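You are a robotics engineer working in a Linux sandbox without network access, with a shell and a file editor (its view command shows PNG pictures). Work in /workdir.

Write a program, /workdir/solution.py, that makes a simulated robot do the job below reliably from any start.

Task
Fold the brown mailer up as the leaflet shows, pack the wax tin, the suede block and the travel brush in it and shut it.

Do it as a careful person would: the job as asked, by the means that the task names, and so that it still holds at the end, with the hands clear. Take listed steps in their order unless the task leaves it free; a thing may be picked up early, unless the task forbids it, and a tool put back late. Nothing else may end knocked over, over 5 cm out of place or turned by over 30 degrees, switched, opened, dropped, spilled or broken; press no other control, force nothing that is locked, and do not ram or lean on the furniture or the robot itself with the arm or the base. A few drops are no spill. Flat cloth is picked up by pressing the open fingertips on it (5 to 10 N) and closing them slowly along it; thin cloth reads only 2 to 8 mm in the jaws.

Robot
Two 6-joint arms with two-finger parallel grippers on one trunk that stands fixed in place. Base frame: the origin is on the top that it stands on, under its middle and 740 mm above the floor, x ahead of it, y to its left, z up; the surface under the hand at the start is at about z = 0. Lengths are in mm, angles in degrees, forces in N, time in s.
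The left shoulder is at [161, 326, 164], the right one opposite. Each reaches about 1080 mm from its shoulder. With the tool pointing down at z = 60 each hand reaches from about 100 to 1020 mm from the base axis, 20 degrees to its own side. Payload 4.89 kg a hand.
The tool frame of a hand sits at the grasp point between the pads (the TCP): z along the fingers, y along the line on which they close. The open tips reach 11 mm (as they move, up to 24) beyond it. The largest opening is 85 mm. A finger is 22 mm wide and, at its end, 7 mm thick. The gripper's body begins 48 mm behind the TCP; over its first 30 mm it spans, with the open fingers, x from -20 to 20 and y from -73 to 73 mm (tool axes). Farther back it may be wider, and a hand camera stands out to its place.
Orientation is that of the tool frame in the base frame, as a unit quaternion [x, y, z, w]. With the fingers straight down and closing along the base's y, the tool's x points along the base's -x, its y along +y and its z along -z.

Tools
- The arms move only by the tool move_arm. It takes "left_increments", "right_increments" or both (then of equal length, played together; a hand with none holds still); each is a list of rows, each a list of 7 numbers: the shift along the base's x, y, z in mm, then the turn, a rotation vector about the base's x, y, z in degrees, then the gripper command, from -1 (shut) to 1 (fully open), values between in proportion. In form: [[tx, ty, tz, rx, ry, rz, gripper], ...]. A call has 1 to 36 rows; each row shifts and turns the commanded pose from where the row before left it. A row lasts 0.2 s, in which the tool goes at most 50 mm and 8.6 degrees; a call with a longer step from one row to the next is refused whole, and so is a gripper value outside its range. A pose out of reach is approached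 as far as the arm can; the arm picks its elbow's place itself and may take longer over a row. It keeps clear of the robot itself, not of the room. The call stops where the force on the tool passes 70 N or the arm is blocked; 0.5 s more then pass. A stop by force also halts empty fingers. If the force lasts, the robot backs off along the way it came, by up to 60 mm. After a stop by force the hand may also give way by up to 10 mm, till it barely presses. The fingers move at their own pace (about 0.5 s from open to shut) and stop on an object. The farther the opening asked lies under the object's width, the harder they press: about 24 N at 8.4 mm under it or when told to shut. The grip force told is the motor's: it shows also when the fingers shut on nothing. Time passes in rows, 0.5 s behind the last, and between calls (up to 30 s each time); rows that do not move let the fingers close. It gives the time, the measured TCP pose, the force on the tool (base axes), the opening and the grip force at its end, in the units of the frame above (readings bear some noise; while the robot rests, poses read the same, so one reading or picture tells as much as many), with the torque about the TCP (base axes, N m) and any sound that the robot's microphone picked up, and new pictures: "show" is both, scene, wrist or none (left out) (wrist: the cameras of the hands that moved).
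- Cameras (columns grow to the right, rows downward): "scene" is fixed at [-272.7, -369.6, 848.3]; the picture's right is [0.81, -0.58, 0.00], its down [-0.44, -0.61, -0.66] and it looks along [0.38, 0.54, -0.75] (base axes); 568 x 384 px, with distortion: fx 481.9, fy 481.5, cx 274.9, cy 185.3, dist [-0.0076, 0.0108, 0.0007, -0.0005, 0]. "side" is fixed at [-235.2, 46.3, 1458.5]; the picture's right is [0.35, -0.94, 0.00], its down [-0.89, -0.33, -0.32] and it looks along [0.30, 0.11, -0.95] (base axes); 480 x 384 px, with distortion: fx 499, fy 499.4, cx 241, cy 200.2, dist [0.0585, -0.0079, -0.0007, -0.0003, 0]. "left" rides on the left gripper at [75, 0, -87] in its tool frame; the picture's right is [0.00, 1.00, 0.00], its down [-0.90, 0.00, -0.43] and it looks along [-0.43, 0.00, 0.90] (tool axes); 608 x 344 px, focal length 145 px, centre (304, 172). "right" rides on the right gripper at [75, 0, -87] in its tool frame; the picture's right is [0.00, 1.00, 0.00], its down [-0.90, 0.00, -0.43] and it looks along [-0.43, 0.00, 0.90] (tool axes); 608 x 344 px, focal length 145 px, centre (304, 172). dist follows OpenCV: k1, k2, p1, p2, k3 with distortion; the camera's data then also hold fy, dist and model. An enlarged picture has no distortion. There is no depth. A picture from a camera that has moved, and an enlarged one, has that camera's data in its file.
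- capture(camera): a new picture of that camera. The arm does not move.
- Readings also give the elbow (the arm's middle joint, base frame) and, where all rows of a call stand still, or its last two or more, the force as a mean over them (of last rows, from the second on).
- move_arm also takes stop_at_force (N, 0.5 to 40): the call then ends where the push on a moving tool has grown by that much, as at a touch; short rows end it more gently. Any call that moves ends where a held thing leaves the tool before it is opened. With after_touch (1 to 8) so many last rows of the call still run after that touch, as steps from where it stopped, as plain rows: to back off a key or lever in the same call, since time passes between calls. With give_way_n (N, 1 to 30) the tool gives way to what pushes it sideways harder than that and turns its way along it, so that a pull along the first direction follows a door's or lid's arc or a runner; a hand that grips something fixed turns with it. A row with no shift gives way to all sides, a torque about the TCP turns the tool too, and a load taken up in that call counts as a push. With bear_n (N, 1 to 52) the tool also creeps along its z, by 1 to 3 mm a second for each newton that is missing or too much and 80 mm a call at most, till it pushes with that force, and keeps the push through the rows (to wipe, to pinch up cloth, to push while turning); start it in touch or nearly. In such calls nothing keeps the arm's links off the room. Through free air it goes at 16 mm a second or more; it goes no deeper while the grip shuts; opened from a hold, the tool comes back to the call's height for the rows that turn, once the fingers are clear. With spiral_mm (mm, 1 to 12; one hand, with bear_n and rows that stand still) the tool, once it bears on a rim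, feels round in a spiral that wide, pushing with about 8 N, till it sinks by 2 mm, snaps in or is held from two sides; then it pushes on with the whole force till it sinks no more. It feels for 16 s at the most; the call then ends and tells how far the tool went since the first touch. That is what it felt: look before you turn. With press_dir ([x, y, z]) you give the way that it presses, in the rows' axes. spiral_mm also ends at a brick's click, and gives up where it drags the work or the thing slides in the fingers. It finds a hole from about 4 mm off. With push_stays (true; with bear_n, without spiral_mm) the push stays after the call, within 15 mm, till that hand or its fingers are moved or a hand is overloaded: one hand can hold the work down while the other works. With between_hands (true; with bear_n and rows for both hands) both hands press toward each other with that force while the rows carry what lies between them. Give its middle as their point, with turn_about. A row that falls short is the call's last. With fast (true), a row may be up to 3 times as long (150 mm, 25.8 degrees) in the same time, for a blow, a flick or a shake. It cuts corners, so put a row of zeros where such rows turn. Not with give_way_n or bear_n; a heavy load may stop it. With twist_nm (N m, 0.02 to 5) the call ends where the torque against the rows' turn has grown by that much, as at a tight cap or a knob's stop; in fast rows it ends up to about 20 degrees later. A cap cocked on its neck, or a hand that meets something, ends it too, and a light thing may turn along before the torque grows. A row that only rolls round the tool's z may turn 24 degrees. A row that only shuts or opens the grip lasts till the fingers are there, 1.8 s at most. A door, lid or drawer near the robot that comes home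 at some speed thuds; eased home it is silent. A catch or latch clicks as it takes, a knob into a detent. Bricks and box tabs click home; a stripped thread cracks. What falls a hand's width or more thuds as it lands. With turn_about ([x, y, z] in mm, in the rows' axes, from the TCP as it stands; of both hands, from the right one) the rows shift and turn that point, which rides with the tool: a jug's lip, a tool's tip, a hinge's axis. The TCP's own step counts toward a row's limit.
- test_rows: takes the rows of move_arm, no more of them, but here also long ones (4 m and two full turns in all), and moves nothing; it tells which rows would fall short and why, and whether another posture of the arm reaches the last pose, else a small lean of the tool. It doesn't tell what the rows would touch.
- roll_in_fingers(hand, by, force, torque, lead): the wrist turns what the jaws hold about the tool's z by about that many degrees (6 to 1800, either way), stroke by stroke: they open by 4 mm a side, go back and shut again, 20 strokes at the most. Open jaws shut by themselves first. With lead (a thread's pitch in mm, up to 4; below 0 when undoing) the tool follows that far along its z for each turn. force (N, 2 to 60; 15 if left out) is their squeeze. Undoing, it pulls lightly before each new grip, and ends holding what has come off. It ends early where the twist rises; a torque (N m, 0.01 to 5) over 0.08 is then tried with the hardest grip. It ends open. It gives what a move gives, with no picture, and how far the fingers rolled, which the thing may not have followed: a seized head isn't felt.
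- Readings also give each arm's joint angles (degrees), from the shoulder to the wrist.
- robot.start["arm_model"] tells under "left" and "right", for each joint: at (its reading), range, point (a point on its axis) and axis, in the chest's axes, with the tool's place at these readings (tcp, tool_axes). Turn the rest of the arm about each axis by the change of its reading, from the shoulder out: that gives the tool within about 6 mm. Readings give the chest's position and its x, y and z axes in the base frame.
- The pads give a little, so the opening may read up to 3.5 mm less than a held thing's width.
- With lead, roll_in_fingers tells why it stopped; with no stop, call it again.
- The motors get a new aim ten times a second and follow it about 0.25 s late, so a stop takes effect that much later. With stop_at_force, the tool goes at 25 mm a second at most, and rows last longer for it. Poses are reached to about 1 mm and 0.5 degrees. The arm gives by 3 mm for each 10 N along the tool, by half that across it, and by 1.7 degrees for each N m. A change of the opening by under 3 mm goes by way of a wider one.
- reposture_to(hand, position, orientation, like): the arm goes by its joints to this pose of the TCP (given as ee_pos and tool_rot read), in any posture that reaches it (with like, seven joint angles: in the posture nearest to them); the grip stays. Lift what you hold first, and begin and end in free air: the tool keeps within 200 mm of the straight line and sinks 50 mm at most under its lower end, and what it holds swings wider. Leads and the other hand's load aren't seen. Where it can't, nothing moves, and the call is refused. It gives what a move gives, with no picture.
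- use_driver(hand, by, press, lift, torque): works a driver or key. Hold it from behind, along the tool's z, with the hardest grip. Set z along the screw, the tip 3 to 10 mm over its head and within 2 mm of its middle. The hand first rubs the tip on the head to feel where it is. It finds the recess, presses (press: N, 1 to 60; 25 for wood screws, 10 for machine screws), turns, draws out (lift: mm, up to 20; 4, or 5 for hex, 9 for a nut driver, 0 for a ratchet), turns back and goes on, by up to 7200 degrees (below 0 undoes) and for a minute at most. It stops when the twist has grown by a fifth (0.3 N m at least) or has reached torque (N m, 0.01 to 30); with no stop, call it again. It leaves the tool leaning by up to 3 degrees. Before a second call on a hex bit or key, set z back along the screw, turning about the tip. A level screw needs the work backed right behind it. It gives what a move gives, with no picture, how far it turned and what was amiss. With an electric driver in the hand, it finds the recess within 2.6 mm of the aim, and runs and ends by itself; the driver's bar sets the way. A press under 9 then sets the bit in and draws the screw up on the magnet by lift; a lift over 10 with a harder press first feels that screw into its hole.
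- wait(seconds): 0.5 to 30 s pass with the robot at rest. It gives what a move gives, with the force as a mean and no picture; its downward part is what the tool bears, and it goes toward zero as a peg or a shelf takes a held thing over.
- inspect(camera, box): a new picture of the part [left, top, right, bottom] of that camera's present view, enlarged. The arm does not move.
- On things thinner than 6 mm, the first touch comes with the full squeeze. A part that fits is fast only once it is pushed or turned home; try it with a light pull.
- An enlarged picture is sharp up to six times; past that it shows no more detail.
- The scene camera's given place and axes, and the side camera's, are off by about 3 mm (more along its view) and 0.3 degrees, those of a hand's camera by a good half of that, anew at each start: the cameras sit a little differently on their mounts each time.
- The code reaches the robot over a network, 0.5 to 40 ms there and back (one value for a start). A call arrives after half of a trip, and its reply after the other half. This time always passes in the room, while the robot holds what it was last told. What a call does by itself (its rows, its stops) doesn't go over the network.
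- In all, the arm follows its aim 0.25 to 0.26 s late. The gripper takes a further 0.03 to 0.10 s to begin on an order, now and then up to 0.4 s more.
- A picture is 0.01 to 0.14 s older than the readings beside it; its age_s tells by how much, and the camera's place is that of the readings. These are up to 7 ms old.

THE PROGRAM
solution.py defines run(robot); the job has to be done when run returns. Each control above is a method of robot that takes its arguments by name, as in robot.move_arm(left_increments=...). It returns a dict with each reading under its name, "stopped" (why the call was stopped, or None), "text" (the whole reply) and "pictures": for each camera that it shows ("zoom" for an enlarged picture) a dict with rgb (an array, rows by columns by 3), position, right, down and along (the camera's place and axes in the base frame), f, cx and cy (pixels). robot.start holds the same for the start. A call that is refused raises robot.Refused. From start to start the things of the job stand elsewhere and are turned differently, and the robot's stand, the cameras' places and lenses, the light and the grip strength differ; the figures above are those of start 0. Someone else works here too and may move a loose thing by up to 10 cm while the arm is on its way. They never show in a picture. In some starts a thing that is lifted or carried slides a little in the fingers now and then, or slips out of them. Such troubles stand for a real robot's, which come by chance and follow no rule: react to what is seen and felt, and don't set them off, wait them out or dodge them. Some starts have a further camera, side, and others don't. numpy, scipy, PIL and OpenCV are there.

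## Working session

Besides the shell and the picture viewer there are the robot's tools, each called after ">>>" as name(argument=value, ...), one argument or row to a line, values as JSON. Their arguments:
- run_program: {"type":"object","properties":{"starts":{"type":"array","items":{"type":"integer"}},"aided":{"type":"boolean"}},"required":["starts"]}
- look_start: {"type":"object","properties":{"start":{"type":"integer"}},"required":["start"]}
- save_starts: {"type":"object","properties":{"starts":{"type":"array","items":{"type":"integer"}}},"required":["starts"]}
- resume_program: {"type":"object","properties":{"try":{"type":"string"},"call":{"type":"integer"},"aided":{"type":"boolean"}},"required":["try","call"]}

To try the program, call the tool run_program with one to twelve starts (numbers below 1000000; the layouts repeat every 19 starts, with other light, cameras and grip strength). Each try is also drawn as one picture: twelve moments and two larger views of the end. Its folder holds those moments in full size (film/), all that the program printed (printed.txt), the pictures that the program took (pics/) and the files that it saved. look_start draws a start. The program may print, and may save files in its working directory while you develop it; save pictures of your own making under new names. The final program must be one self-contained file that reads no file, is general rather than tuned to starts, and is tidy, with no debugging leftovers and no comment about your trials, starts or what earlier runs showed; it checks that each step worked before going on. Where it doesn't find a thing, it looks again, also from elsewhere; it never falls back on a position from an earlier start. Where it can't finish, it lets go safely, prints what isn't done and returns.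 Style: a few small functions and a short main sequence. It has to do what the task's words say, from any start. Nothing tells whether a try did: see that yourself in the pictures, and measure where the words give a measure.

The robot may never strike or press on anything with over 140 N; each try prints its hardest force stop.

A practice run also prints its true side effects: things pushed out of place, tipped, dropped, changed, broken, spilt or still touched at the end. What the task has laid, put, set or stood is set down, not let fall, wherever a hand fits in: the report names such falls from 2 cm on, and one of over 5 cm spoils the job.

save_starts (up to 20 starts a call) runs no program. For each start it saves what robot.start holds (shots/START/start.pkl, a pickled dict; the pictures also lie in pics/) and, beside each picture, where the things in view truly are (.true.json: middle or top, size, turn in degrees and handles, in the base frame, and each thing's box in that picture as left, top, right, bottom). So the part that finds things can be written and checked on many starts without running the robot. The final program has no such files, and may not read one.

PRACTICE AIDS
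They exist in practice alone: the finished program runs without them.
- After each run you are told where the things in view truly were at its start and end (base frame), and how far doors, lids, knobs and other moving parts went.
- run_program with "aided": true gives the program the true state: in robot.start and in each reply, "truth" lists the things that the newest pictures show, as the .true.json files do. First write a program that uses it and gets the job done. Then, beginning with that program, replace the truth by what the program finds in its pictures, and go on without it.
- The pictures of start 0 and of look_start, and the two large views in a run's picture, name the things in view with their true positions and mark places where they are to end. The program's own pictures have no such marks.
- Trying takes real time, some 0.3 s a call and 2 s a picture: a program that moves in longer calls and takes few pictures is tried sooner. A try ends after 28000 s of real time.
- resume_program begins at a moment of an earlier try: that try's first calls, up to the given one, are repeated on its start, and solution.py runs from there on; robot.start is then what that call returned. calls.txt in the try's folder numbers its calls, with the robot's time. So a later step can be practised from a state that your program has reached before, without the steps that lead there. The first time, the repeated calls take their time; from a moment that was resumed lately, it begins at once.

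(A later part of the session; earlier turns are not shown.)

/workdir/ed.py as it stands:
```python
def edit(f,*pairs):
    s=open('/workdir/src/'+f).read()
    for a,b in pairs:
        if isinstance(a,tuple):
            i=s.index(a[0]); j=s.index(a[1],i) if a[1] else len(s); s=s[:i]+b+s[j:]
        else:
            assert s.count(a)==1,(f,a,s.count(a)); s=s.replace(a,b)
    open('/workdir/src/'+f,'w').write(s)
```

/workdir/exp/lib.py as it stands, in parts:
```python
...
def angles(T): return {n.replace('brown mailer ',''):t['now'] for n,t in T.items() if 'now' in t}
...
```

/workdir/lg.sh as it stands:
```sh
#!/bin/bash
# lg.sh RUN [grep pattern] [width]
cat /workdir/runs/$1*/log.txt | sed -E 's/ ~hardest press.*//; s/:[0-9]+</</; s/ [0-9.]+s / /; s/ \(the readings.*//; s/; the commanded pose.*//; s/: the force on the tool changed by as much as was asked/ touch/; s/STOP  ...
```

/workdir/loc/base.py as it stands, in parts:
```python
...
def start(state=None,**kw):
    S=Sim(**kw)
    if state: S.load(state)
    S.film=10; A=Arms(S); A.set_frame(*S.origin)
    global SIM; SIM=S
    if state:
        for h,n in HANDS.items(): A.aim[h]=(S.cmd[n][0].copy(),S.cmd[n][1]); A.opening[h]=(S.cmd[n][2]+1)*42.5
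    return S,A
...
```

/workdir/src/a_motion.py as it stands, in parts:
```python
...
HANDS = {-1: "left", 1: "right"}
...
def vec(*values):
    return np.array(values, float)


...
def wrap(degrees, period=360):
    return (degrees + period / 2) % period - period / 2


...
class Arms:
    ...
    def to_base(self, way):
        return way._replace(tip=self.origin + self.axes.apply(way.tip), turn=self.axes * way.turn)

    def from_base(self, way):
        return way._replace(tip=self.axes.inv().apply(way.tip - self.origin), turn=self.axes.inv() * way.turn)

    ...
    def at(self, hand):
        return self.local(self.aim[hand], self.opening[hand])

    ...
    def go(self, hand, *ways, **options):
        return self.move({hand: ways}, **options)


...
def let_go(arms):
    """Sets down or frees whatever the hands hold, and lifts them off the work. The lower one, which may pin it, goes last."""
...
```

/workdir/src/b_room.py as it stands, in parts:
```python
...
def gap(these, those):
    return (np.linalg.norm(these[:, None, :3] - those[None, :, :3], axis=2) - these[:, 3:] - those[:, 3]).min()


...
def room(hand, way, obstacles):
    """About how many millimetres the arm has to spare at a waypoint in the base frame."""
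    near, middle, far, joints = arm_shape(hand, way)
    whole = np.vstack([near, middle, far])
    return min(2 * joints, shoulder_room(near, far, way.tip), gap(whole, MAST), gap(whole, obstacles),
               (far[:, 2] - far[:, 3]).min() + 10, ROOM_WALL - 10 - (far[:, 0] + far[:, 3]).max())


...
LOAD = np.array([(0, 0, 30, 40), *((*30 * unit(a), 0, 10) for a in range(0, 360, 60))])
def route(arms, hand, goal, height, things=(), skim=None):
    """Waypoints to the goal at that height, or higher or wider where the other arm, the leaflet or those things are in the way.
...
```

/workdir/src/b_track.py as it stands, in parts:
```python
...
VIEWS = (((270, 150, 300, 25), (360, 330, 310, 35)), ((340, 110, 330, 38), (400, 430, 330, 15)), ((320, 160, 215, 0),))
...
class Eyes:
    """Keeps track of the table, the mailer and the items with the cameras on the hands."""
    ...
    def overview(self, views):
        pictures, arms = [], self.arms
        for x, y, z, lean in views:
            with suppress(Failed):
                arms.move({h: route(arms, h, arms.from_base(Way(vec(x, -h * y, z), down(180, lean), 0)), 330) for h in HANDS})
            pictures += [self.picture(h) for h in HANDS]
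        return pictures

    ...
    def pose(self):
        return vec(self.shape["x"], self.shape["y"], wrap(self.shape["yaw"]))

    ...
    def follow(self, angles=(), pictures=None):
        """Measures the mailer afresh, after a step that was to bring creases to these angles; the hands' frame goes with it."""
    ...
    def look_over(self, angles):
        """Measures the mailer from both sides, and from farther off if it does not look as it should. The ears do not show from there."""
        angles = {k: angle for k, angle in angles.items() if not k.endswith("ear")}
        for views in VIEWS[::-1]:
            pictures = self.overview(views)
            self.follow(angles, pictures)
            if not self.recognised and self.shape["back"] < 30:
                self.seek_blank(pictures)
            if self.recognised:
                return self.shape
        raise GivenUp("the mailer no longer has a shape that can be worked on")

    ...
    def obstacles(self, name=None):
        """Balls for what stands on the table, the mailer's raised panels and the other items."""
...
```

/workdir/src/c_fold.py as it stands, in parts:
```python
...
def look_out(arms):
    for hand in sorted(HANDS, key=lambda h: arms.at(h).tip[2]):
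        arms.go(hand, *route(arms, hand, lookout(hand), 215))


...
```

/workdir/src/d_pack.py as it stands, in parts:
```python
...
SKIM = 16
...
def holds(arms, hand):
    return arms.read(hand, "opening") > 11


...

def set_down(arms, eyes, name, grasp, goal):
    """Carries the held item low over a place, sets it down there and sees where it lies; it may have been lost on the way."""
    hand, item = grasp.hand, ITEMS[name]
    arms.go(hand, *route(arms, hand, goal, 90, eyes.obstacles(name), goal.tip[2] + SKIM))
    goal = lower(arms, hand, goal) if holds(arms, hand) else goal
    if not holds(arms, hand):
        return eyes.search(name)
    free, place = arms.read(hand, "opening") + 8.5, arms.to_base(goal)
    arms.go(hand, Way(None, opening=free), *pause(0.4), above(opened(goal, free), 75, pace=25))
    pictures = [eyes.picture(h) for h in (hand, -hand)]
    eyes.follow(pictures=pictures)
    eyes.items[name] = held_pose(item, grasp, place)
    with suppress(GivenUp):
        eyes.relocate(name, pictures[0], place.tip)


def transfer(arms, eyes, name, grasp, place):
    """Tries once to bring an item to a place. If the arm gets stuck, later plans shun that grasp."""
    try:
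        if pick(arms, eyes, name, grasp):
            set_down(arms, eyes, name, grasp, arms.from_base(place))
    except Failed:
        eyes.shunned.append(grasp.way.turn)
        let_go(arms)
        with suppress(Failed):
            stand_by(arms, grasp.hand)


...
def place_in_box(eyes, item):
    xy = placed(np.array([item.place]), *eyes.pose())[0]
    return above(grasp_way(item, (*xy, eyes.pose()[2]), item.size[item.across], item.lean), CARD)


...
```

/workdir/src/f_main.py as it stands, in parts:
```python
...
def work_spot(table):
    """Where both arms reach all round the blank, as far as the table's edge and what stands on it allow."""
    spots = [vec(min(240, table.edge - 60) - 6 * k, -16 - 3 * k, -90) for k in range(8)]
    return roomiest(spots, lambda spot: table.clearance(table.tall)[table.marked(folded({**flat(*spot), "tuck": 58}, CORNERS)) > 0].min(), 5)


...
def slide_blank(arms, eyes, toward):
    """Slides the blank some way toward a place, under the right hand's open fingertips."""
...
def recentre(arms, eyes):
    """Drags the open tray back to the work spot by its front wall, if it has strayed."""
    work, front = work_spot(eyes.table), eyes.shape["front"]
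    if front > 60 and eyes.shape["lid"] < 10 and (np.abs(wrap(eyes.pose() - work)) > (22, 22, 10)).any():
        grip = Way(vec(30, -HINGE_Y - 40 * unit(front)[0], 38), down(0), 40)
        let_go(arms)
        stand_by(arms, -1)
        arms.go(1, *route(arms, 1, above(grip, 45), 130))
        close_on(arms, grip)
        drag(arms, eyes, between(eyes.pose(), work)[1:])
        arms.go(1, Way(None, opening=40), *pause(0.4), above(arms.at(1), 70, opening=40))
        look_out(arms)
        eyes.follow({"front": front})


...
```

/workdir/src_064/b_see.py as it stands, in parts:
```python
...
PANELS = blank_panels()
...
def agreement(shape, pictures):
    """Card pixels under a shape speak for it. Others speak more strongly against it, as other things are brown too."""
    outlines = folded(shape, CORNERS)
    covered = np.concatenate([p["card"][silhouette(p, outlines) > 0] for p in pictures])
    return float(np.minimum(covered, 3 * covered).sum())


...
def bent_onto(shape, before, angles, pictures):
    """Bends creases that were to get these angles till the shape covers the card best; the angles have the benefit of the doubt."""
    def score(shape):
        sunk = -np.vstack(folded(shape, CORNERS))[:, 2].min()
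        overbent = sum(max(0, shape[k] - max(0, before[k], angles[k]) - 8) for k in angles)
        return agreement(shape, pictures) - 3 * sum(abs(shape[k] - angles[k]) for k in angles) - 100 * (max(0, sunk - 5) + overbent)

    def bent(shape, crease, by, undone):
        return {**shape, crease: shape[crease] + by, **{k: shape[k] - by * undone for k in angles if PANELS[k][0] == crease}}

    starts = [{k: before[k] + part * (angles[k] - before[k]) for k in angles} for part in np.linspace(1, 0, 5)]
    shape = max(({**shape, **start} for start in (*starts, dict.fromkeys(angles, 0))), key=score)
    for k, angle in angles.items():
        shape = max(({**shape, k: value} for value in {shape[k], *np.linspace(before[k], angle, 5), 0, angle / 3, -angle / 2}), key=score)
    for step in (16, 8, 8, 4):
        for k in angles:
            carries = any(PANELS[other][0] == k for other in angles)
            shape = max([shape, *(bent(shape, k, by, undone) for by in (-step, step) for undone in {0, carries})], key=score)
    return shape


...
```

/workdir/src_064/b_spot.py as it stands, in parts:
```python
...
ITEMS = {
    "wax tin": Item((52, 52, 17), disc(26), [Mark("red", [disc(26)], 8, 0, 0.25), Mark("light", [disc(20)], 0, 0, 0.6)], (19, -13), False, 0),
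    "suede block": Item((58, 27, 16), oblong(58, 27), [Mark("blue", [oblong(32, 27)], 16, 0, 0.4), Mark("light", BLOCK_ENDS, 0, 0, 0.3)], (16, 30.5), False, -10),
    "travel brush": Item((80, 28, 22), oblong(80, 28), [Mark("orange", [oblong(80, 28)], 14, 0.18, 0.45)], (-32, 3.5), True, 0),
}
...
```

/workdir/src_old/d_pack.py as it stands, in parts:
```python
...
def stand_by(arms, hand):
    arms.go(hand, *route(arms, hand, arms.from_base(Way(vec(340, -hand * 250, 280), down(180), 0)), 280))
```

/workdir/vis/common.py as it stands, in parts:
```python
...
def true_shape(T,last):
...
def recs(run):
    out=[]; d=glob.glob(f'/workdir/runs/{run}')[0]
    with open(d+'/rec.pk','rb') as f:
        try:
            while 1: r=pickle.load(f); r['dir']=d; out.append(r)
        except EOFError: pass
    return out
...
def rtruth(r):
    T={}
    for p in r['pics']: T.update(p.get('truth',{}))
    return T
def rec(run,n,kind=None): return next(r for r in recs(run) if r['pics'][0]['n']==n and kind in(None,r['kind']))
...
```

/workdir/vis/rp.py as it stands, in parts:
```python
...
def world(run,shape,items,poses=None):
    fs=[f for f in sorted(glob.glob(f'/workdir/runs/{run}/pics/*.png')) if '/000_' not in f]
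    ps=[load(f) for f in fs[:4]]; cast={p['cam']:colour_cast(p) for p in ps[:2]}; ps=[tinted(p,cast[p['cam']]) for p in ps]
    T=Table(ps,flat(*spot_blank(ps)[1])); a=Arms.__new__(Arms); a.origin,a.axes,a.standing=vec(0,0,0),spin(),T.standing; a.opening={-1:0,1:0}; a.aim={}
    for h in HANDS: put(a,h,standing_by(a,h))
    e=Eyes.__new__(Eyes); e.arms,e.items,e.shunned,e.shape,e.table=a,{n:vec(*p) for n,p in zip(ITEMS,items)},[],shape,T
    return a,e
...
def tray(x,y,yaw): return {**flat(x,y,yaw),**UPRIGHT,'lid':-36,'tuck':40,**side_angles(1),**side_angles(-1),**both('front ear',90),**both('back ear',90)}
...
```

```bash
cd /workdir && cat vis/rp2.py vis/common.py; sed -n 1,30p vis/fp.py; ./lg.sh 064_start614 'SEE|FAILED|STOP' 230 | tail -22
```

```text
from rp import *
def tg(h,w): 
    near,_,far,j=arm_shape(h,w); return f"{w.tip} tip{gap(near,vec(*w.tip,0)[None]):.0f} tcp{gap(near,vec(*along(w,-22).tip,0)[None]):.0f} self{gap(near,far)-45:.0f} mast{gap(far,MAST):.0f}"
a,e=world('064_start623',{**flat(234,-16,-90),'front':49,'back':9,'lid':-5,'tuck':46},[(243,319,0),(264,-401,39),(240,440,0)])
g,w=setting_aside(e,'wax tin',footprint(e.table,[flat(*p) for _,ps in drags(e) for p in ps],35)); print(tg(-1,level_with(w,129)))
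a,e=world('064_start624',tray(232,-31,-92),[(218,-45,0),(265,-47,89),(82,291.5,171.5)]); g,w=packing(e,'travel brush'); a.set_frame(232,-31,-92)
for p in ((-297,-126,190),(-300,-135,176),(-318,-166,232),(-316,-166,221),(-279,-92,191),(-279,-98,171)): print(tg(-1,g.way._replace(tip=a.to_base(Way(vec(*p),spin())).tip)))
a.set_frame(131,2,-98)
for p in ((59,-108,95),(59,-109,154)): print(tg(1,a.to_base(Way(vec(*p),down(-90)))))
# look_over of 614
for r in recs('064_start614'):
    if r['kind']=='follow' and r['t']>190:
        ps=rpics(r); cast={}
        ps=[tinted(p,cast.setdefault(p['cam'],colour_cast(p))) for p in ps]; ts=true_shape(rtruth(r),r['seen'])
        print(r['t'],r['who'],len(ps),{k:round(r['before'][k]) for k in('x','y','yaw','back','lid','tuck')},{k:round(r['seen'][k]) for k in('x','y','yaw','back','lid','tuck')},round(agreement(r['seen'],ps)),round(agreement(ts,ps)))
import os; os.environ["OPENBLAS_NUM_THREADS"]="1"
import pickle,glob,sys,cv2,json,time,numpy as np
np.set_printoptions(precision=1,suppress=True,linewidth=200)
for f in sorted(glob.glob('/workdir/src/[a-x]_*.py')): exec(compile(open(f).read(),f,'exec'),globals())
LAY=json.load(open('/workdir/loc/layouts.json'))
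def kp(run,k): return pickle.load(open(glob.glob(f'/workdir/runs/{run}/k{k:02d}_*.pk')[0],'rb'))
def proj(p,X):
    d=(np.asarray(X,float)-p['position'])@np.array([p['right'],p['down'],p['along']]).T
    return d[...,:2]/d[...,2:]*p['f']+[p['cx'],p['cy']]
def say(*a,**k): pass
log=look=say
NM={'front wall':'front','back wall':'back','lid':'lid','tuck flap':'tuck'}
for s in('left','right'): NM.update({f'{s} front ear':f'{s} front ear',f'{s} back ear':f'{s} back ear',f'{s} lid wing':f'{s} wing',f'{s} outer wall':f'{s} wall',f'{s} wall top':f'{s} rim',f'{s} inner wall':f'{s} inner'})
def true_shape(T,last):
    s=dict(last); P={NM[n[13:]]:t for n,t in T.items() if 'now' in t}
    for n,t in P.items(): s[n]=t['now']
    ys=[];cs=[]
    for n,t in P.items():
        if n in('front','back','lid','tuck') or n.endswith(('wall','rim','inner')): ys.append((bearing(t['axis'])-bearing(PANELS[n][2])-s['yaw']+180)%360-180+s['yaw'])
    if ys: s['yaw']=np.mean(ys)
    for n,t in P.items():
        if PANELS[n][0]=='floor': cs.append(np.array(t['pivot'][:2])-spin(z=s['yaw']).apply([*PANELS[n][1],0])[:2])
    if 'brown mailer' in T: cs.append(T['brown mailer']['centre'][:2])
    if cs: s['x'],s['y']=np.mean(cs,0)
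    return s
def draw(p,shape,col=(255,255,0)):
    im=p['rgb'].copy(); m=silhouette(p,folded(shape,CORNERS)); im[cv2.morphologyEx(m,cv2.MORPH_GRADIENT,np.ones((2,2),np.uint8))>0]=col; return im
def tile(ims,n=3,f='/workdir/v.png'):
    ims=list(ims)
    while len(ims)%n: ims.append(ims[0]*0)
    cv2.imwrite(f,np.vstack([np.hstack(ims[i:i+n]) for i in range(0,len(ims),n)])[...,::-1])
def pics_of(d): return [tinted({**d['pics'][c],'hand':h}) for h,c in HANDS.items() if c in d['pics']]
CAMD={(h,i):(2 if i<3 else .2) for h in HANDS for i in range(6)}
def true_mount(run,ks=range(0,15)):
    s=flat(240,-10,-90); data=[]
    for i,f in enumerate(sorted(glob.glob(f'/workdir/runs/{run}/k*.pk'))):
        d=pickle.load(open(f,'rb')); s=true_shape(d['truth'],s)
        if i in ks and d['tag']!='item': data.append((s,pics_of(d)))
    m=dict.fromkeys(CAMD,0.)
    for near in(4,2,1.5,1):
        E=[];J=[]
        for s,ps in data:
            pts=np.vstack(folded(s,EDGES)); sh=[{**s,**m},*({**s,**m,k:m[k]+.1} for k in m)]
            for p in ps: e,j=edge_errors(p,sh,[pts]*13,10); E.append(e); J.append(j*10)
        e=np.concatenate(E); J=np.vstack(J); w=J.T/(1+(e/near)**2)**2/16; sp=vec(*CAMD.values())
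        st=np.linalg.solve(w@J+np.diag(sp**-2),w@e-vec(*m.values())/sp**2); m={k:m[k]+x for k,x in zip(m,st)}
    return m
def recs(run):
    out=[]; d=glob.glob(f'/workdir/runs/{run}')[0]
    with open(d+'/rec.pk','rb') as f:
        try:
            while 1: r=pickle.load(f); r['dir']=d; out.append(r)
        except EOFError: pass
    return out
def rpics(r): return [({**p,'rgb':cv2.imread(f"{r['dir']}/pics/{p['n']:03d}_{p['cam']}.png")[...,::-1].copy()}) for p in r['pics']]
def rtruth(r):
    T={}
    for p in r['pics']: T.update(p.get('truth',{}))
    return T
def rec(run,n,kind=None): return next(r for r in recs(run) if r['pics'][0]['n']==n and kind in(None,r['kind']))
import functools
@functools.lru_cache(None)
def files(d):
    caps=[int(l.split()[0]) for l in open(d+'/calls.txt') if 'capture' in l]
    fs=sorted((f for f in glob.glob(d+'/pics/*.png') if '/000_' not in f),key=lambda f:int(os.path.basename(f).split('_')[0])); assert len(fs)==len(caps),(len(fs),len(caps))
    return dict(zip(caps,fs))
def rpics(r): return [({**p,'rgb':cv2.imread(files(r['dir'])[p['n']])[...,::-1].copy()}) for p in r['pics']]
def box_on(im,p,size,pose,z,col):
    pts=np.c_[placed(oblong(*size[:2]),*pose),[z]*4]; cv2.polylines(im,[np.int32(8*proj(p,pts))],True,col,1,shift=3)
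def show_close(r):
    p=rpics(r)[0]; im=p['rgb'].copy(); t=p['truth'].get(r['name']); size=ITEMS[r['name']].size
    if t: box_on(im,p,size,(*t['centre'][:2],t['yaw']),t['centre'][2]+size[2]/2,(0,255,0))
    if r['got'] is not None: box_on(im,p,size,r['got'],r['base']+size[2],(255,0,255))
    return im
@functools.lru_cache(None)
def remount(d,cam):
    old=eval(open(d+'/log.txt').readline().split('mount ')[1].replace('array','np.array'))[-1 if cam=='left' else 1]
    j=json.load(open(f'{d}/pics/000_{cam}.json')); j=j.get('camera',j) if isinstance(j.get('camera'),dict) else j
    p={k:np.array(j[k]) for k in('position','right','down','along','f','cx','cy')}; p['rgb']=cv2.imread(f'{d}/pics/000_{cam}.png')[...,::-1].copy()
    M=camera_axes(p); T=Rotation.from_matrix(M.T@np.array([[0,1,0],[-.9026,0,-.4305],[-.4305,0,.9026]]))
    return mount_error(p,p['position']-T.apply([75,0,-87]),T)-old
def rpics(r): return [({**p,'position':p['position']+(remount(r['dir'],p['cam'])@camera_axes(p) if '/033' in r['dir'] else 0),'rgb':cv2.imread(files(r['dir'])[p['n']])[...,::-1].copy()}) for p in r['pics']]
@functools.lru_cache(None)
def remount(d,cam):
    old=eval(open(d+'/log.txt').readline().split('mount ')[1].replace('array','np.array'))[-1 if cam=='left' else 1]
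    st=pickle.load(open(f"/workdir/shots/{d.split('start')[-1]}/start.pkl",'rb'))
    return mount_error(st['pictures'][cam],np.array(st[cam+'_ee_pos']),Rotation.from_quat(st[cam+'_tool_rot']))-old
def load(d,p): return {**p,'rgb':cv2.imread(files(d)[p['n']])[...,::-1].copy()}
@functools.lru_cache(None)
def cast_of(d,cam):
    return colour_cast(load(d,next(p for p in recs(d.split('/')[-1])[0]['pics'] if p['cam']==cam)))
WB=True
def rpics(r): return [tinted(load(r['dir'],p),cast_of(r['dir'],p['cam'])*WB) for p in r['pics']]
from common import *
from multiprocessing import Pool
def load(f):
    d=json.load(open(f[:-4]+'.json')); p={k:np.array(d[k],float) if k in('position','right','down','along') else d[k] for k in('position','right','down','along','f','cx','cy')}
    p['rgb']=cv2.imread(f)[...,::-1].copy(); p['cam']=f.split('_')[-1][:-4]; return p
def one(run):
    fs=[f for f in sorted(glob.glob(run+'/pics/*.png')) if '/000_' not in f]
    ps=[load(f) for f in fs[:4]]; cast={p['cam']:colour_cast(p) for p in ps[:2]}; ps=[tinted(p,cast[p['cam']]) for p in ps]
    sc,pose=spot_blank(ps); T=Table(ps,flat(*pose)); out=run[-14:]; found={}
    for name,it in ITEMS.items():
        al=T.top&~T.tall; s,p=spot_item(it,ps,T,al,range(0,180,10)); found[name]=(s,p)
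    for name,it in ITEMS.items():
        al=T.top&~T.tall&np.all([T.distance(p)>90 for s,p in found.values()],0); s2,p2=spot_item(it,ps,T,al,range(0,180,10)); s3=max(spot_item(it,ps[k:k+2],T,al,range(0,180,10))[0] for k in (0,2))
        out+=f' | {found[name][0]:.2f} fp {s2:.2f} {s3:.2f} {p2[:2] if s2>.05 else ""}'
    return out
if __name__=='__main__':
    with Pool(6) as P:
        for o in P.map(one,sorted(glob.glob('/workdir/runs/06[012]_*'))): print(o)
6 SEE seek_blank<survey p2 [164 -6 277] 760/831 err[0.4 0.8 0.3]
28   c20 lower<set_down R[295 141 8] e[0.8 0.4 11.5] o51.7 STOP row 5 (right hand) touch
30 SEE set_down<transfer p22 [163 -5 277] 277/281 err[-0.3 -0.5  0.2]
49 SEE grab_flap<fetch_blank p28 [163 -4 277] 175/182 err[-0.8 -0.5  0.1]
54 SEE lift_flap<grab_flap p34 [163 -5 277] 138/145 err[-0.3 -0.7  0.2] tuck=0(0)
62 SEE lift_flap<grab_flap p41 [163 -5 277] 134/134 err[-1.1  0.1 -0.2] tuck=27(27)
81 SEE drag<fetch_blank p53 [240 -18 -90] 357/371 err[-0.4 -0.5  0. ]
85 SEE lead_over<fold_back_wall p56 [239 -18 -90] 325/333 err[ 0.  -1.1 -0.3]
108   c67 lead<lead_over lF[-1 1 5] R[30 132 142] e[-0.1 110.3 -11.2] STOP row 8 (right hand): the held thing left the tool
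123 SEE fold<fold_tray p74 [229 -15 -92] 196/263 err[-0.8 -1.5 -0.4] back=16(17) lid=-5(-0) tuck=53 Lbe=-9(0) Rbe=-1(0)
133 SEE look_over<fold p80 [230 -15 -91] 283/363 err[-0.7 -2.6  0.1] back=0 lid=0 tuck=44 Lbe=-9(0)
149 SEE grab_flap<fetch_blank p86 [230 -16 -91] 142/157 err[-0.2 -2.7  0.1] back=0(17) Lbe=-9(0)
153 SEE lift_flap<grab_flap p92 [230 -17 -91] 85/100 err[ 0.8 -2.8  0.1] back=0(17) tuck=47(51) Lbe=-9(0)
172 SEE drag<fetch_blank p104 [240 -14 -90] 201/266 err[-0.7 -2.5 -0.2] back=0(18) Lbe=-9(0)
176 SEE lead_over<fold_back_wall p107 [249 1 -95] 78/143 err[-16.8   4.   -5.5] back=0(18)
188 FAILED check_pinch<lead_over the flap is not in the jaws
197 SEE look_over<fold p119 [249 1 -95] 37/137 err[-11.3 117.1   2.6] back=0(52) lid=0(1) tuck=58(41)
197 SEE seek_blank<look_over p119 [150 0 268] 20/88 err[ 0.5 19.1  6. ] back=0(52) tuck=58(41)
204 SEE look_over<fold p122 [131 2 262] 534/758 err[-0.6  0.2  0.1] back=79(52) lid=-45(1) tuck=42(41)
215 FAILED fold_front_wall<fold out of reach
219 FAILED overview<look_over out of reach
```

```bash
cd /workdir/vis && cat > lo.py <<'EOF'
from common import *
from multiprocessing import Pool
class A:
    def set_frame(s,*a): pass
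def one(r):
    ps=rpics(r); e=Eyes.__new__(Eyes); e.arms=A(); e.shape=dict(r['before']); ts=true_shape(rtruth(r),r['seen']); out=r['dir'][-12:]+f" t{r['t']:.0f}"
    ks=['x','y',*r['angles']]; res=[]
    for _ in range(2):
        e.follow(r['angles'],ps); res.append(np.array([e.shape[k]-ts[k] for k in ks]).round().astype(int)); out+=f" {res[-1]}{'' if e.recognised else '!'}"
    return out+' '+','.join(k[:7] for k in ks[2:]) if max(np.abs(res).max(),0)>10 else ''
if __name__=='__main__':
    R=[]
    for d in sorted(glob.glob('/workdir/runs/0[56]*')):
        if os.path.exists(d+'/rec.pk') and d.split('/')[-1][:3]>='056':
            R+=[r for r in recs(d.split('/')[-1]) if r['kind']=='follow' and r['who'].startswith('look_over') and rtruth(r)]
    print(len(R))
    with Pool(6) as P:
        for o in P.map(one,R):
            if o: print(o)
EOF
nproc; time python3 lo.py
```

```text
2
40multiprocessing.pool.RemoteTraceback: 
"""
Traceback (most recent call last):
  File "/workdir/vis/lo.py", line 6, in one
    ps=rpics(r); e=Eyes.__new__(Eyes); e.arms=A(); e.shape=dict(r['before']); ts=true_shape(rtruth(r),r['seen']); out=r['dir'][-12:]+f" t{r['t']:.0f}"
  File "/workdir/vis/common.py", line 93, in rpics
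    def rpics(r): return [tinted(load(r['dir'],p),cast_of(r['dir'],p['cam'])*WB) for p in r['pics']]
                                 ~~~~^^^^^^^^^^^^
  File "/workdir/vis/common.py", line 88, in load
    def load(d,p): return {**p,'rgb':cv2.imread(files(d)[p['n']])[...,::-1].copy()}
                                                ~~~~~^^^
  File "/workdir/vis/common.py", line 65, in files
    fs=sorted((f for f in glob.glob(d+'/pics/*.png') if '/000_' not in f),key=lambda f:int(os.path.basename(f).split('_')[0])); assert len(fs)==len(caps),(len(fs),len(caps))
                                                                                                                                       ^^^^^^^^^^^^^^^^^^
AssertionError: (0, 60)
"""

The above exception was the direct cause of the following exception:

Traceback (most recent call last):
  File "/workdir/vis/lo.py", line 18, in <module>
    for o in P.map(one,R):
             ~~~~~^^^^^^^
AssertionError: (0, 60)

real	0m16.932s
user	0m31.668s
sys	0m0.334s
```

```bash
cd /workdir/vis && sed -i "s/if os.path.exists(d+'\/rec.pk') and/if os.path.exists(d+'\/rec.pk') and len(glob.glob(d+'\/pics\/*.png'))>6 and/; s/Pool(6)/Pool(2)/" lo.py && time python3 lo.py; df -h /workdir | tail -1
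```

```text
22
060_start454 t103 [164 -41 -45  -1  17]! [164 -41 -45  -1  17]! back,lid,tuck
060_start454 t109 [164 -41 -45  -1  17]! [164 -41 -45  -1  17]! back,lid,tuck
062_start512 t364 [ 0  0  0 69 22  0  0] [-1  0 -1 22 22 -1  1] left wa,left ri,left in,back,front
063_start609 t305 [-1  1 -3 55 24  0  0] [-1  1 -3 44 24  0  0] right w,right r,right i,back,front
064_start614 t197 [118   0 -51  -1  17]! [118   0 -51  -1  17]! back,lid,tuck
064_start614 t204 [  0   1  27 -46   1] [  0   1  23 -39   9] back,lid,tuck
064_start616 t386 [ 0  0 -1 33 18  0  0] [ 0  0 -1 18 17  1 -1] right w,right r,right i,back,front
064_start624 t568 [-4  1  0 56 23  0  0] [-4  1  0 46 23  1  0] left wa,left ri,left in,back,front
/dev/vda        252G  3.5G   78G   5% /
real	0m14.995s
user	0m28.546s
sys	0m0.169s
```

```bash
cd /workdir && cat > /tmp/e2.py <<'EOF'
from ed import edit
edit('b_see.py',
('''    shape = max(({**shape, **start} for start in (*starts, dict.fromkeys(angles, 0))), key=score)
''','''    starts += [{**starts[-1], k: start[k]} for start in starts[:3] for k in list(angles)[:1]]
    shape = max(({**shape, **start} for start in (*starts, dict.fromkeys(angles, 0))), key=score)
'''))
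edit('d_pack.py',
('''def set_down(arms, eyes, name, grasp, goal):
    """Carries the held item low over a place, sets it down there and sees where it lies; it may have been lost on the way."""
    hand, item = grasp.hand, ITEMS[name]
    arms.go(hand, *route(arms, hand, goal, 90, eyes.obstacles(name), goal.tip[2] + SKIM))
''','''def carry(arms, eyes, name, hand, goal):
    """Carries the held item low over a place. It enters the box from the side, well clear of the lid."""
    entering = np.linalg.norm(goal.tip[:2]) < 100 < np.linalg.norm(arms.at(hand).tip[:2])
    for way in [goal._replace(tip=vec(175 * hand, -10, goal.tip[2]))] * int(entering) + [goal]:
        if holds(arms, hand):
            arms.go(hand, *route(arms, hand, way, 90, eyes.obstacles(name), goal.tip[2] + SKIM))


def set_down(arms, eyes, name, grasp, goal):
    """Sets the held item down at a place and sees where it lies; it may have been lost on the way."""
    hand, item = grasp.hand, ITEMS[name]
    carry(arms, eyes, name, hand, goal)
'''),
('''        with suppress(Failed):
            stand_by(arms, grasp.hand)
''','''        eyes.look_over({})
'''))
EOF
PYTHONPATH=. python3 /tmp/e2.py; cd vis; time python3 lo.py; cat > st.py <<'EOF'
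from rp import *
for X in (240,215,198):
  a,e=world('064_start605',tray(X,-16-(240-X)/2,-90),[(500,500,0)]*3); a.set_frame(*e.pose())
  for name,it in ITEMS.items():
    g=a.from_base(place_in_box(e,it)); obs=e.obstacles(name)
    print(X,name,[(h,[ (round(room(h,a.to_base(g._replace(tip=vec(x*h,y,z))),obs)),round(gap(LOAD+(*a.to_base(g._replace(tip=vec(x*h,y,z))).tip,0),obs))) for x,y in ((175,-10),(160,0),(150,10)) for z in (22,90)]) for h in HANDS])
EOF
python3 st.py
```

```text
22
060_start454 t103 [164 -41 -45  -1  17]! [164 -41 -45  -1  17]! back,lid,tuck
060_start454 t109 [164 -41 -45  -1  17]! [164 -41 -45  -1  17]! back,lid,tuck
062_start512 t364 [ 0  0  0 69 22  0  0] [-1  0 -1 22 22 -1  1] left wa,left ri,left in,back,front
063_start609 t305 [-1  1 -3 55 24  0  0] [-1  1 -3 44 24  0  0] right w,right r,right i,back,front
064_start614 t197 [118   0 -51  -1  17]! [118   0 -51  -1  17]! back,lid,tuck
064_start614 t204 [  0   1  27 -46   1] [  0   1  23 -39   9] back,lid,tuck
064_start616 t386 [ 0  0 -1 33 18  0  0] [ 0  0 -1 18 17  1 -1] right w,right r,right i,back,front
064_start624 t568 [-4  1  0 56 23  0  0] [-4  1  0 46 23  1  0] left wa,left ri,left in,back,front
240 wax tin [(-1, [(37, 47), (90, 56), (30, 32), (96, 42), (27, 22), (90, 34)]), (1, [(36, 47), (57, 56), (30, 32), (78, 42), (27, 22), (90, 34)])]
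240 suede block [(-1, [(30, 47), (69, 56), (29, 32), (80, 42), (26, 22), (89, 34)]), (1, [(5, 47), (51, 56), (21, 32), (62, 42), (26, 22), (71, 34)])]
240 travel brush [(-1, [(37, 47), (90, 56), (30, 32), (96, 42), (27, 22), (90, 34)]), (1, [(36, 47), (57, 56), (30, 32), (78, 42), (27, 22), (90, 34)])]
215 wax tin [(-1, [(37, 47), (92, 56), (30, 32), (96, 42), (27, 22), (90, 34)]), (1, [(18, 47), (30, 56), (30, 32), (51, 42), (27, 22), (67, 34)])]
215 suede block [(-1, [(32, 47), (71, 56), (29, 32), (82, 42), (26, 22), (90, 34)]), (1, [(-12, 47), (25, 56), (2, 32), (47, 42), (13, 22), (57, 34)])]
215 travel brush [(-1, [(37, 47), (92, 56), (30, 32), (96, 42), (27, 22), (90, 34)]), (1, [(18, 47), (30, 56), (30, 32), (51, 42), (27, 22), (67, 34)])]
198 wax tin [(-1, [(37, 47), (93, 56), (30, 32), (96, 42), (27, 22), (90, 34)]), (1, [(4, 47), (12, 56), (19, 32), (34, 42), (27, 22), (49, 34)])]
198 suede block [(-1, [(34, 47), (73, 56), (29, 32), (84, 42), (26, 22), (92, 34)]), (1, [(-23, 47), (8, 56), (-10, 32), (30, 42), (1, 22), (46, 34)])]
198 travel brush [(-1, [(37, 47), (93, 56), (30, 32), (96, 42), (27, 22), (90, 34)]), (1, [(4, 47), (12, 56), (19, 32), (34, 42), (27, 22), (49, 34)])]
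real	0m15.407s
user	0m29.380s
sys	0m0.231s
```

```bash
cd /workdir && cat > /tmp/e3.py <<'EOF'
from ed import edit
edit('b_see.py',
('''    starts += [{**starts[-1], k: start[k]} for start in starts[:3] for k in list(angles)[:1]]
    shape = max(({**shape, **start} for start in (*starts, dict.fromkeys(angles, 0))), key=score)
''','''    starts += [{k: part * angle * (PANELS[k][0] == "floor") for k, angle in angles.items()} for part in (0, 0.35, 0.7)]
    shape = max(({**shape, **start} for start in starts), key=score)
'''))
edit('d_pack.py',('vec(175 * hand, -10, goal.tip[2])','vec(147 * hand, 8, goal.tip[2])'))
EOF
PYTHONPATH=. python3 /tmp/e3.py; cd vis; time python3 lo.py; cat > lo2.py <<'EOF'
from common import *
r=[r for r in recs('064_start614') if r['kind']=='follow' and r['t']>200][0]; ps=rpics(r); ts=true_shape(rtruth(r),r['seen'])
print({k:round(v) for k,v in r['before'].items() if v},r['angles'])
for b,l,t in ((52,1,41),(57,0,0),(57,0,58),(79,-45,42),(81,-38,40),(57,0,40)): print(b,l,t,round(agreement({**r['seen'],'back':b,'lid':l,'tuck':t},ps)))
EOF
python3 lo2.py
```

```text
22
060_start454 t103 [164 -41 -45  -1  17]! [164 -41 -45  -1  17]! back,lid,tuck
060_start454 t109 [164 -41 -45  -1  17]! [164 -41 -45  -1  17]! back,lid,tuck
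062_start512 t364 [ 0  0  0 69 22  0  0] [-1  0 -1 22 22 -1  1] left wa,left ri,left in,back,front
063_start609 t305 [-1  1 -3 55 24  0  0] [-1  1 -3 44 24  0  0] right w,right r,right i,back,front
064_start614 t197 [118   0 -51  -1  17]! [118   0 -51  -1  17]! back,lid,tuck
064_start614 t204 [  0   1  27 -46   1] [  0   1  23 -39   9] back,lid,tuck
064_start616 t386 [ 0  0 -1 33 18  0  0] [ 0  0 -1 18 17  1 -1] right w,right r,right i,back,front
064_start624 t568 [-4  1  0 56 23  0  0] [-4  1  0 46 23  1  0] left wa,left ri,left in,back,front
{'x': 150, 'yaw': 268, 'back': 0, 'lid': 0, 'tuck': 58, 'left back ear': -9, 'right back ear': -1} {'back': 81, 'lid': -38, 'tuck': 40}
52 1 41 29014
57 0 0 23252
57 0 58 22641
79 -45 42 25948
81 -38 40 23344
57 0 40 25046
real	0m15.671s
user	0m29.890s
sys	0m0.243s
```

```bash
cd /workdir && cat > /tmp/e4.py <<'EOF'
from ed import edit
edit('b_see.py',
('''    starts += [{k: part * angle * (PANELS[k][0] == "floor") for k, angle in angles.items()} for part in (0, 0.35, 0.7)]
    shape = max(({**shape, **start} for start in starts), key=score)
''','''    starts += [{**start, "lid": 0} for start in starts if "lid" in angles]
    shape = max(({**shape, **start} for start in (*starts, dict.fromkeys(angles, 0))), key=score)
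'''))
edit('b_track.py',
('''        """Measures the mailer from both sides, and from farther off if it does not look as it should. The ears do not show from there."""
        angles = {k: angle for k, angle in angles.items() if not k.endswith("ear")}
        for views in VIEWS[::-1]:
            pictures = self.overview(views)
            self.follow(angles, pictures)
''','''        """Measures the mailer's place and then its creases from both sides, and from farther off if it does not look as it should.
        The ears do not show from there."""
        angles = {k: angle for k, angle in angles.items() if not k.endswith("ear")}
        for views in VIEWS[::-1]:
            pictures, before = self.overview(views), {k: self.shape[k] for k in angles}
            self.follow(angles, pictures)
            self.shape.update(before)
            self.follow(angles, pictures)
'''))
edit('f_main.py',
('''    """Drags the open tray back to the work spot by its front wall, if it has strayed."""
    work, front = work_spot(eyes.table), eyes.shape["front"]
    if front > 60 and eyes.shape["lid"] < 10 and (np.abs(wrap(eyes.pose() - work)) > (22, 22, 10)).any():
''','''    """Brings the open tray back to the work spot if it has strayed: by its front wall or, till that stands, by its floor."""
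    work, front = work_spot(eyes.table), eyes.shape["front"]
    if eyes.shape["back"] < 60 or eyes.shape["lid"] > 10:
        return
    for _ in range(3):
        if front < 60 and np.linalg.norm((eyes.pose() - work)[:2]) > 35:
            let_go(arms)
            slide_blank(arms, eyes, work)
            look_out(arms)
    if front >= 60 and (np.abs(wrap(eyes.pose() - work)) > (22, 22, 10)).any():
'''))
EOF
PYTHONPATH=. python3 /tmp/e4.py; cd vis; sed -i "s/        e.follow(r\['angles'\],ps);/        e.shape.update({k:r['before'][k] for k in r['angles']}); e.follow(r['angles'],ps);/" lo.py; time python3 lo.py
```

```text
22
060_start454 t103 [164 -41 -45  -1  17]! [164 -41 -45  -1  17]! back,lid,tuck
060_start454 t109 [164 -41 -45  -1  17]! [164 -41 -45  -1  17]! back,lid,tuck
062_start512 t364 [ 0  0  0 69 22  0  0] [-1  0  0 20 22 -1  1] left wa,left ri,left in,back,front
063_start609 t305 [-1  1 -3 55 24  0  0] [-1  1 -3 24 23  0  0] right w,right r,right i,back,front
064_start614 t197 [118   0 -51  -1  17]! [118   0 -51  -1  17]! back,lid,tuck
064_start614 t204 [  0   1  27 -46   1] [  0   1  17 -27   7] back,lid,tuck
064_start616 t386 [ 0  0 -1 33 18  0  0] [  0   0   1 -16  15   0   0] right w,right r,right i,back,front
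064_start624 t568 [-4  1  0 56 23  0  0] [-4  1  0 41 23  1  0] left wa,left ri,left in,back,front
real	0m12.344s
user	0m23.880s
sys	0m0.204s
```

```bash
cd /workdir && cat > /tmp/e5.py <<'EOF'
from ed import edit
edit('b_see.py',
('''for undone in {0, carries})''','''for undone in {0, carries, 1.7 * carries})'''))
EOF
PYTHONPATH=. python3 /tmp/e5.py; cd vis; time python3 lo.py
```

```text
22
060_start454 t103 [164 -41 -45  -1  17]! [164 -41 -45  -1  17]! back,lid,tuck
060_start454 t109 [164 -41 -45  -1  17]! [164 -41 -45  -1  17]! back,lid,tuck
060_start455 t108 [ -4   1  17 -28  22] [ -4   1  17 -29  22] back,lid,tuck
062_start512 t364 [ 0  0  0 69 22  0  0] [-1  0  0 20 22 -1  1] left wa,left ri,left in,back,front
063_start609 t305 [-1  1 -3 55 24  0  0] [-1  1 -3 24 23  0  0] right w,right r,right i,back,front
064_start614 t197 [118   0 -51  -1  17]! [118   0 -51  -1  17]! back,lid,tuck
064_start614 t204 [  0   1  24 -41  -1] [  0   1  19 -31   9] back,lid,tuck
064_start616 t386 [ 0  0 -1 33 18  0  0] [ 0  0  0 11 17  1 -1] right w,right r,right i,back,front
064_start623 t212 [ -2   0 -10  17  -6] [-2 -1 -7 11 -9] back,lid,tuck
064_start624 t568 [-4  1  0 56 23  0  0] [-4  1  0 41 23  1  0] left wa,left ri,left in,back,front
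real	0m15.624s
user	0m29.891s
sys	0m0.260s
```

```bash
cd /workdir && cat > /tmp/e6.py <<'EOF'
from ed import edit
edit('b_see.py',
('''for undone in {0, carries, 1.7 * carries})''','''for undone in {0, carries})'''))
EOF
PYTHONPATH=. python3 /tmp/e6.py; cd vis; cat >> lo2.py <<'EOF'
for b in range(44,90,4): print(b,[round(agreement({**r['seen'],'back':b,'lid':l,'tuck':44},ps)/100) for l in range(8,-50,-4)])
s={**r['before'],**{k:r['seen'][k] for k in('x','y','yaw')}}; o=bent_onto(s,s,r['angles'],ps); print({k:o[k] for k in r['angles']})
EOF
python3 lo2.py | tail -13
```

```text
44 [237, 203, 171, 140, 108, 75, 47, 18, -3, -24, -37, -49, -55, -59, -62]
48 [283, 265, 227, 193, 161, 128, 96, 66, 37, 11, -8, -24, -36, -43, -49]
52 [246, 277, 286, 251, 219, 186, 152, 118, 86, 56, 30, 9, -9, -20, -29]
56 [191, 225, 259, 285, 277, 246, 209, 175, 140, 109, 76, 48, 26, 9, -6]
60 [146, 172, 206, 238, 267, 289, 268, 234, 199, 165, 131, 99, 70, 46, 26]
64 [108, 130, 157, 184, 217, 248, 274, 283, 257, 223, 188, 155, 122, 91, 67]
68 [76, 95, 121, 145, 169, 198, 227, 254, 280, 271, 244, 211, 178, 145, 115]
72 [46, 68, 88, 109, 135, 158, 180, 208, 235, 262, 277, 261, 233, 201, 168]
76 [26, 41, 60, 80, 102, 124, 147, 167, 191, 217, 243, 266, 268, 248, 222]
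80 [11, 22, 36, 54, 74, 94, 119, 140, 162, 178, 201, 225, 250, 265, 258]
84 [-6, 9, 19, 33, 50, 67, 89, 109, 133, 154, 170, 189, 211, 235, 255]
88 [-13, -5, 4, 19, 30, 46, 65, 84, 104, 128, 150, 165, 181, 200, 222]
{'back': np.float64(65.0), 'lid': np.float64(-22.0), 'tuck': np.float64(52.0)}
```

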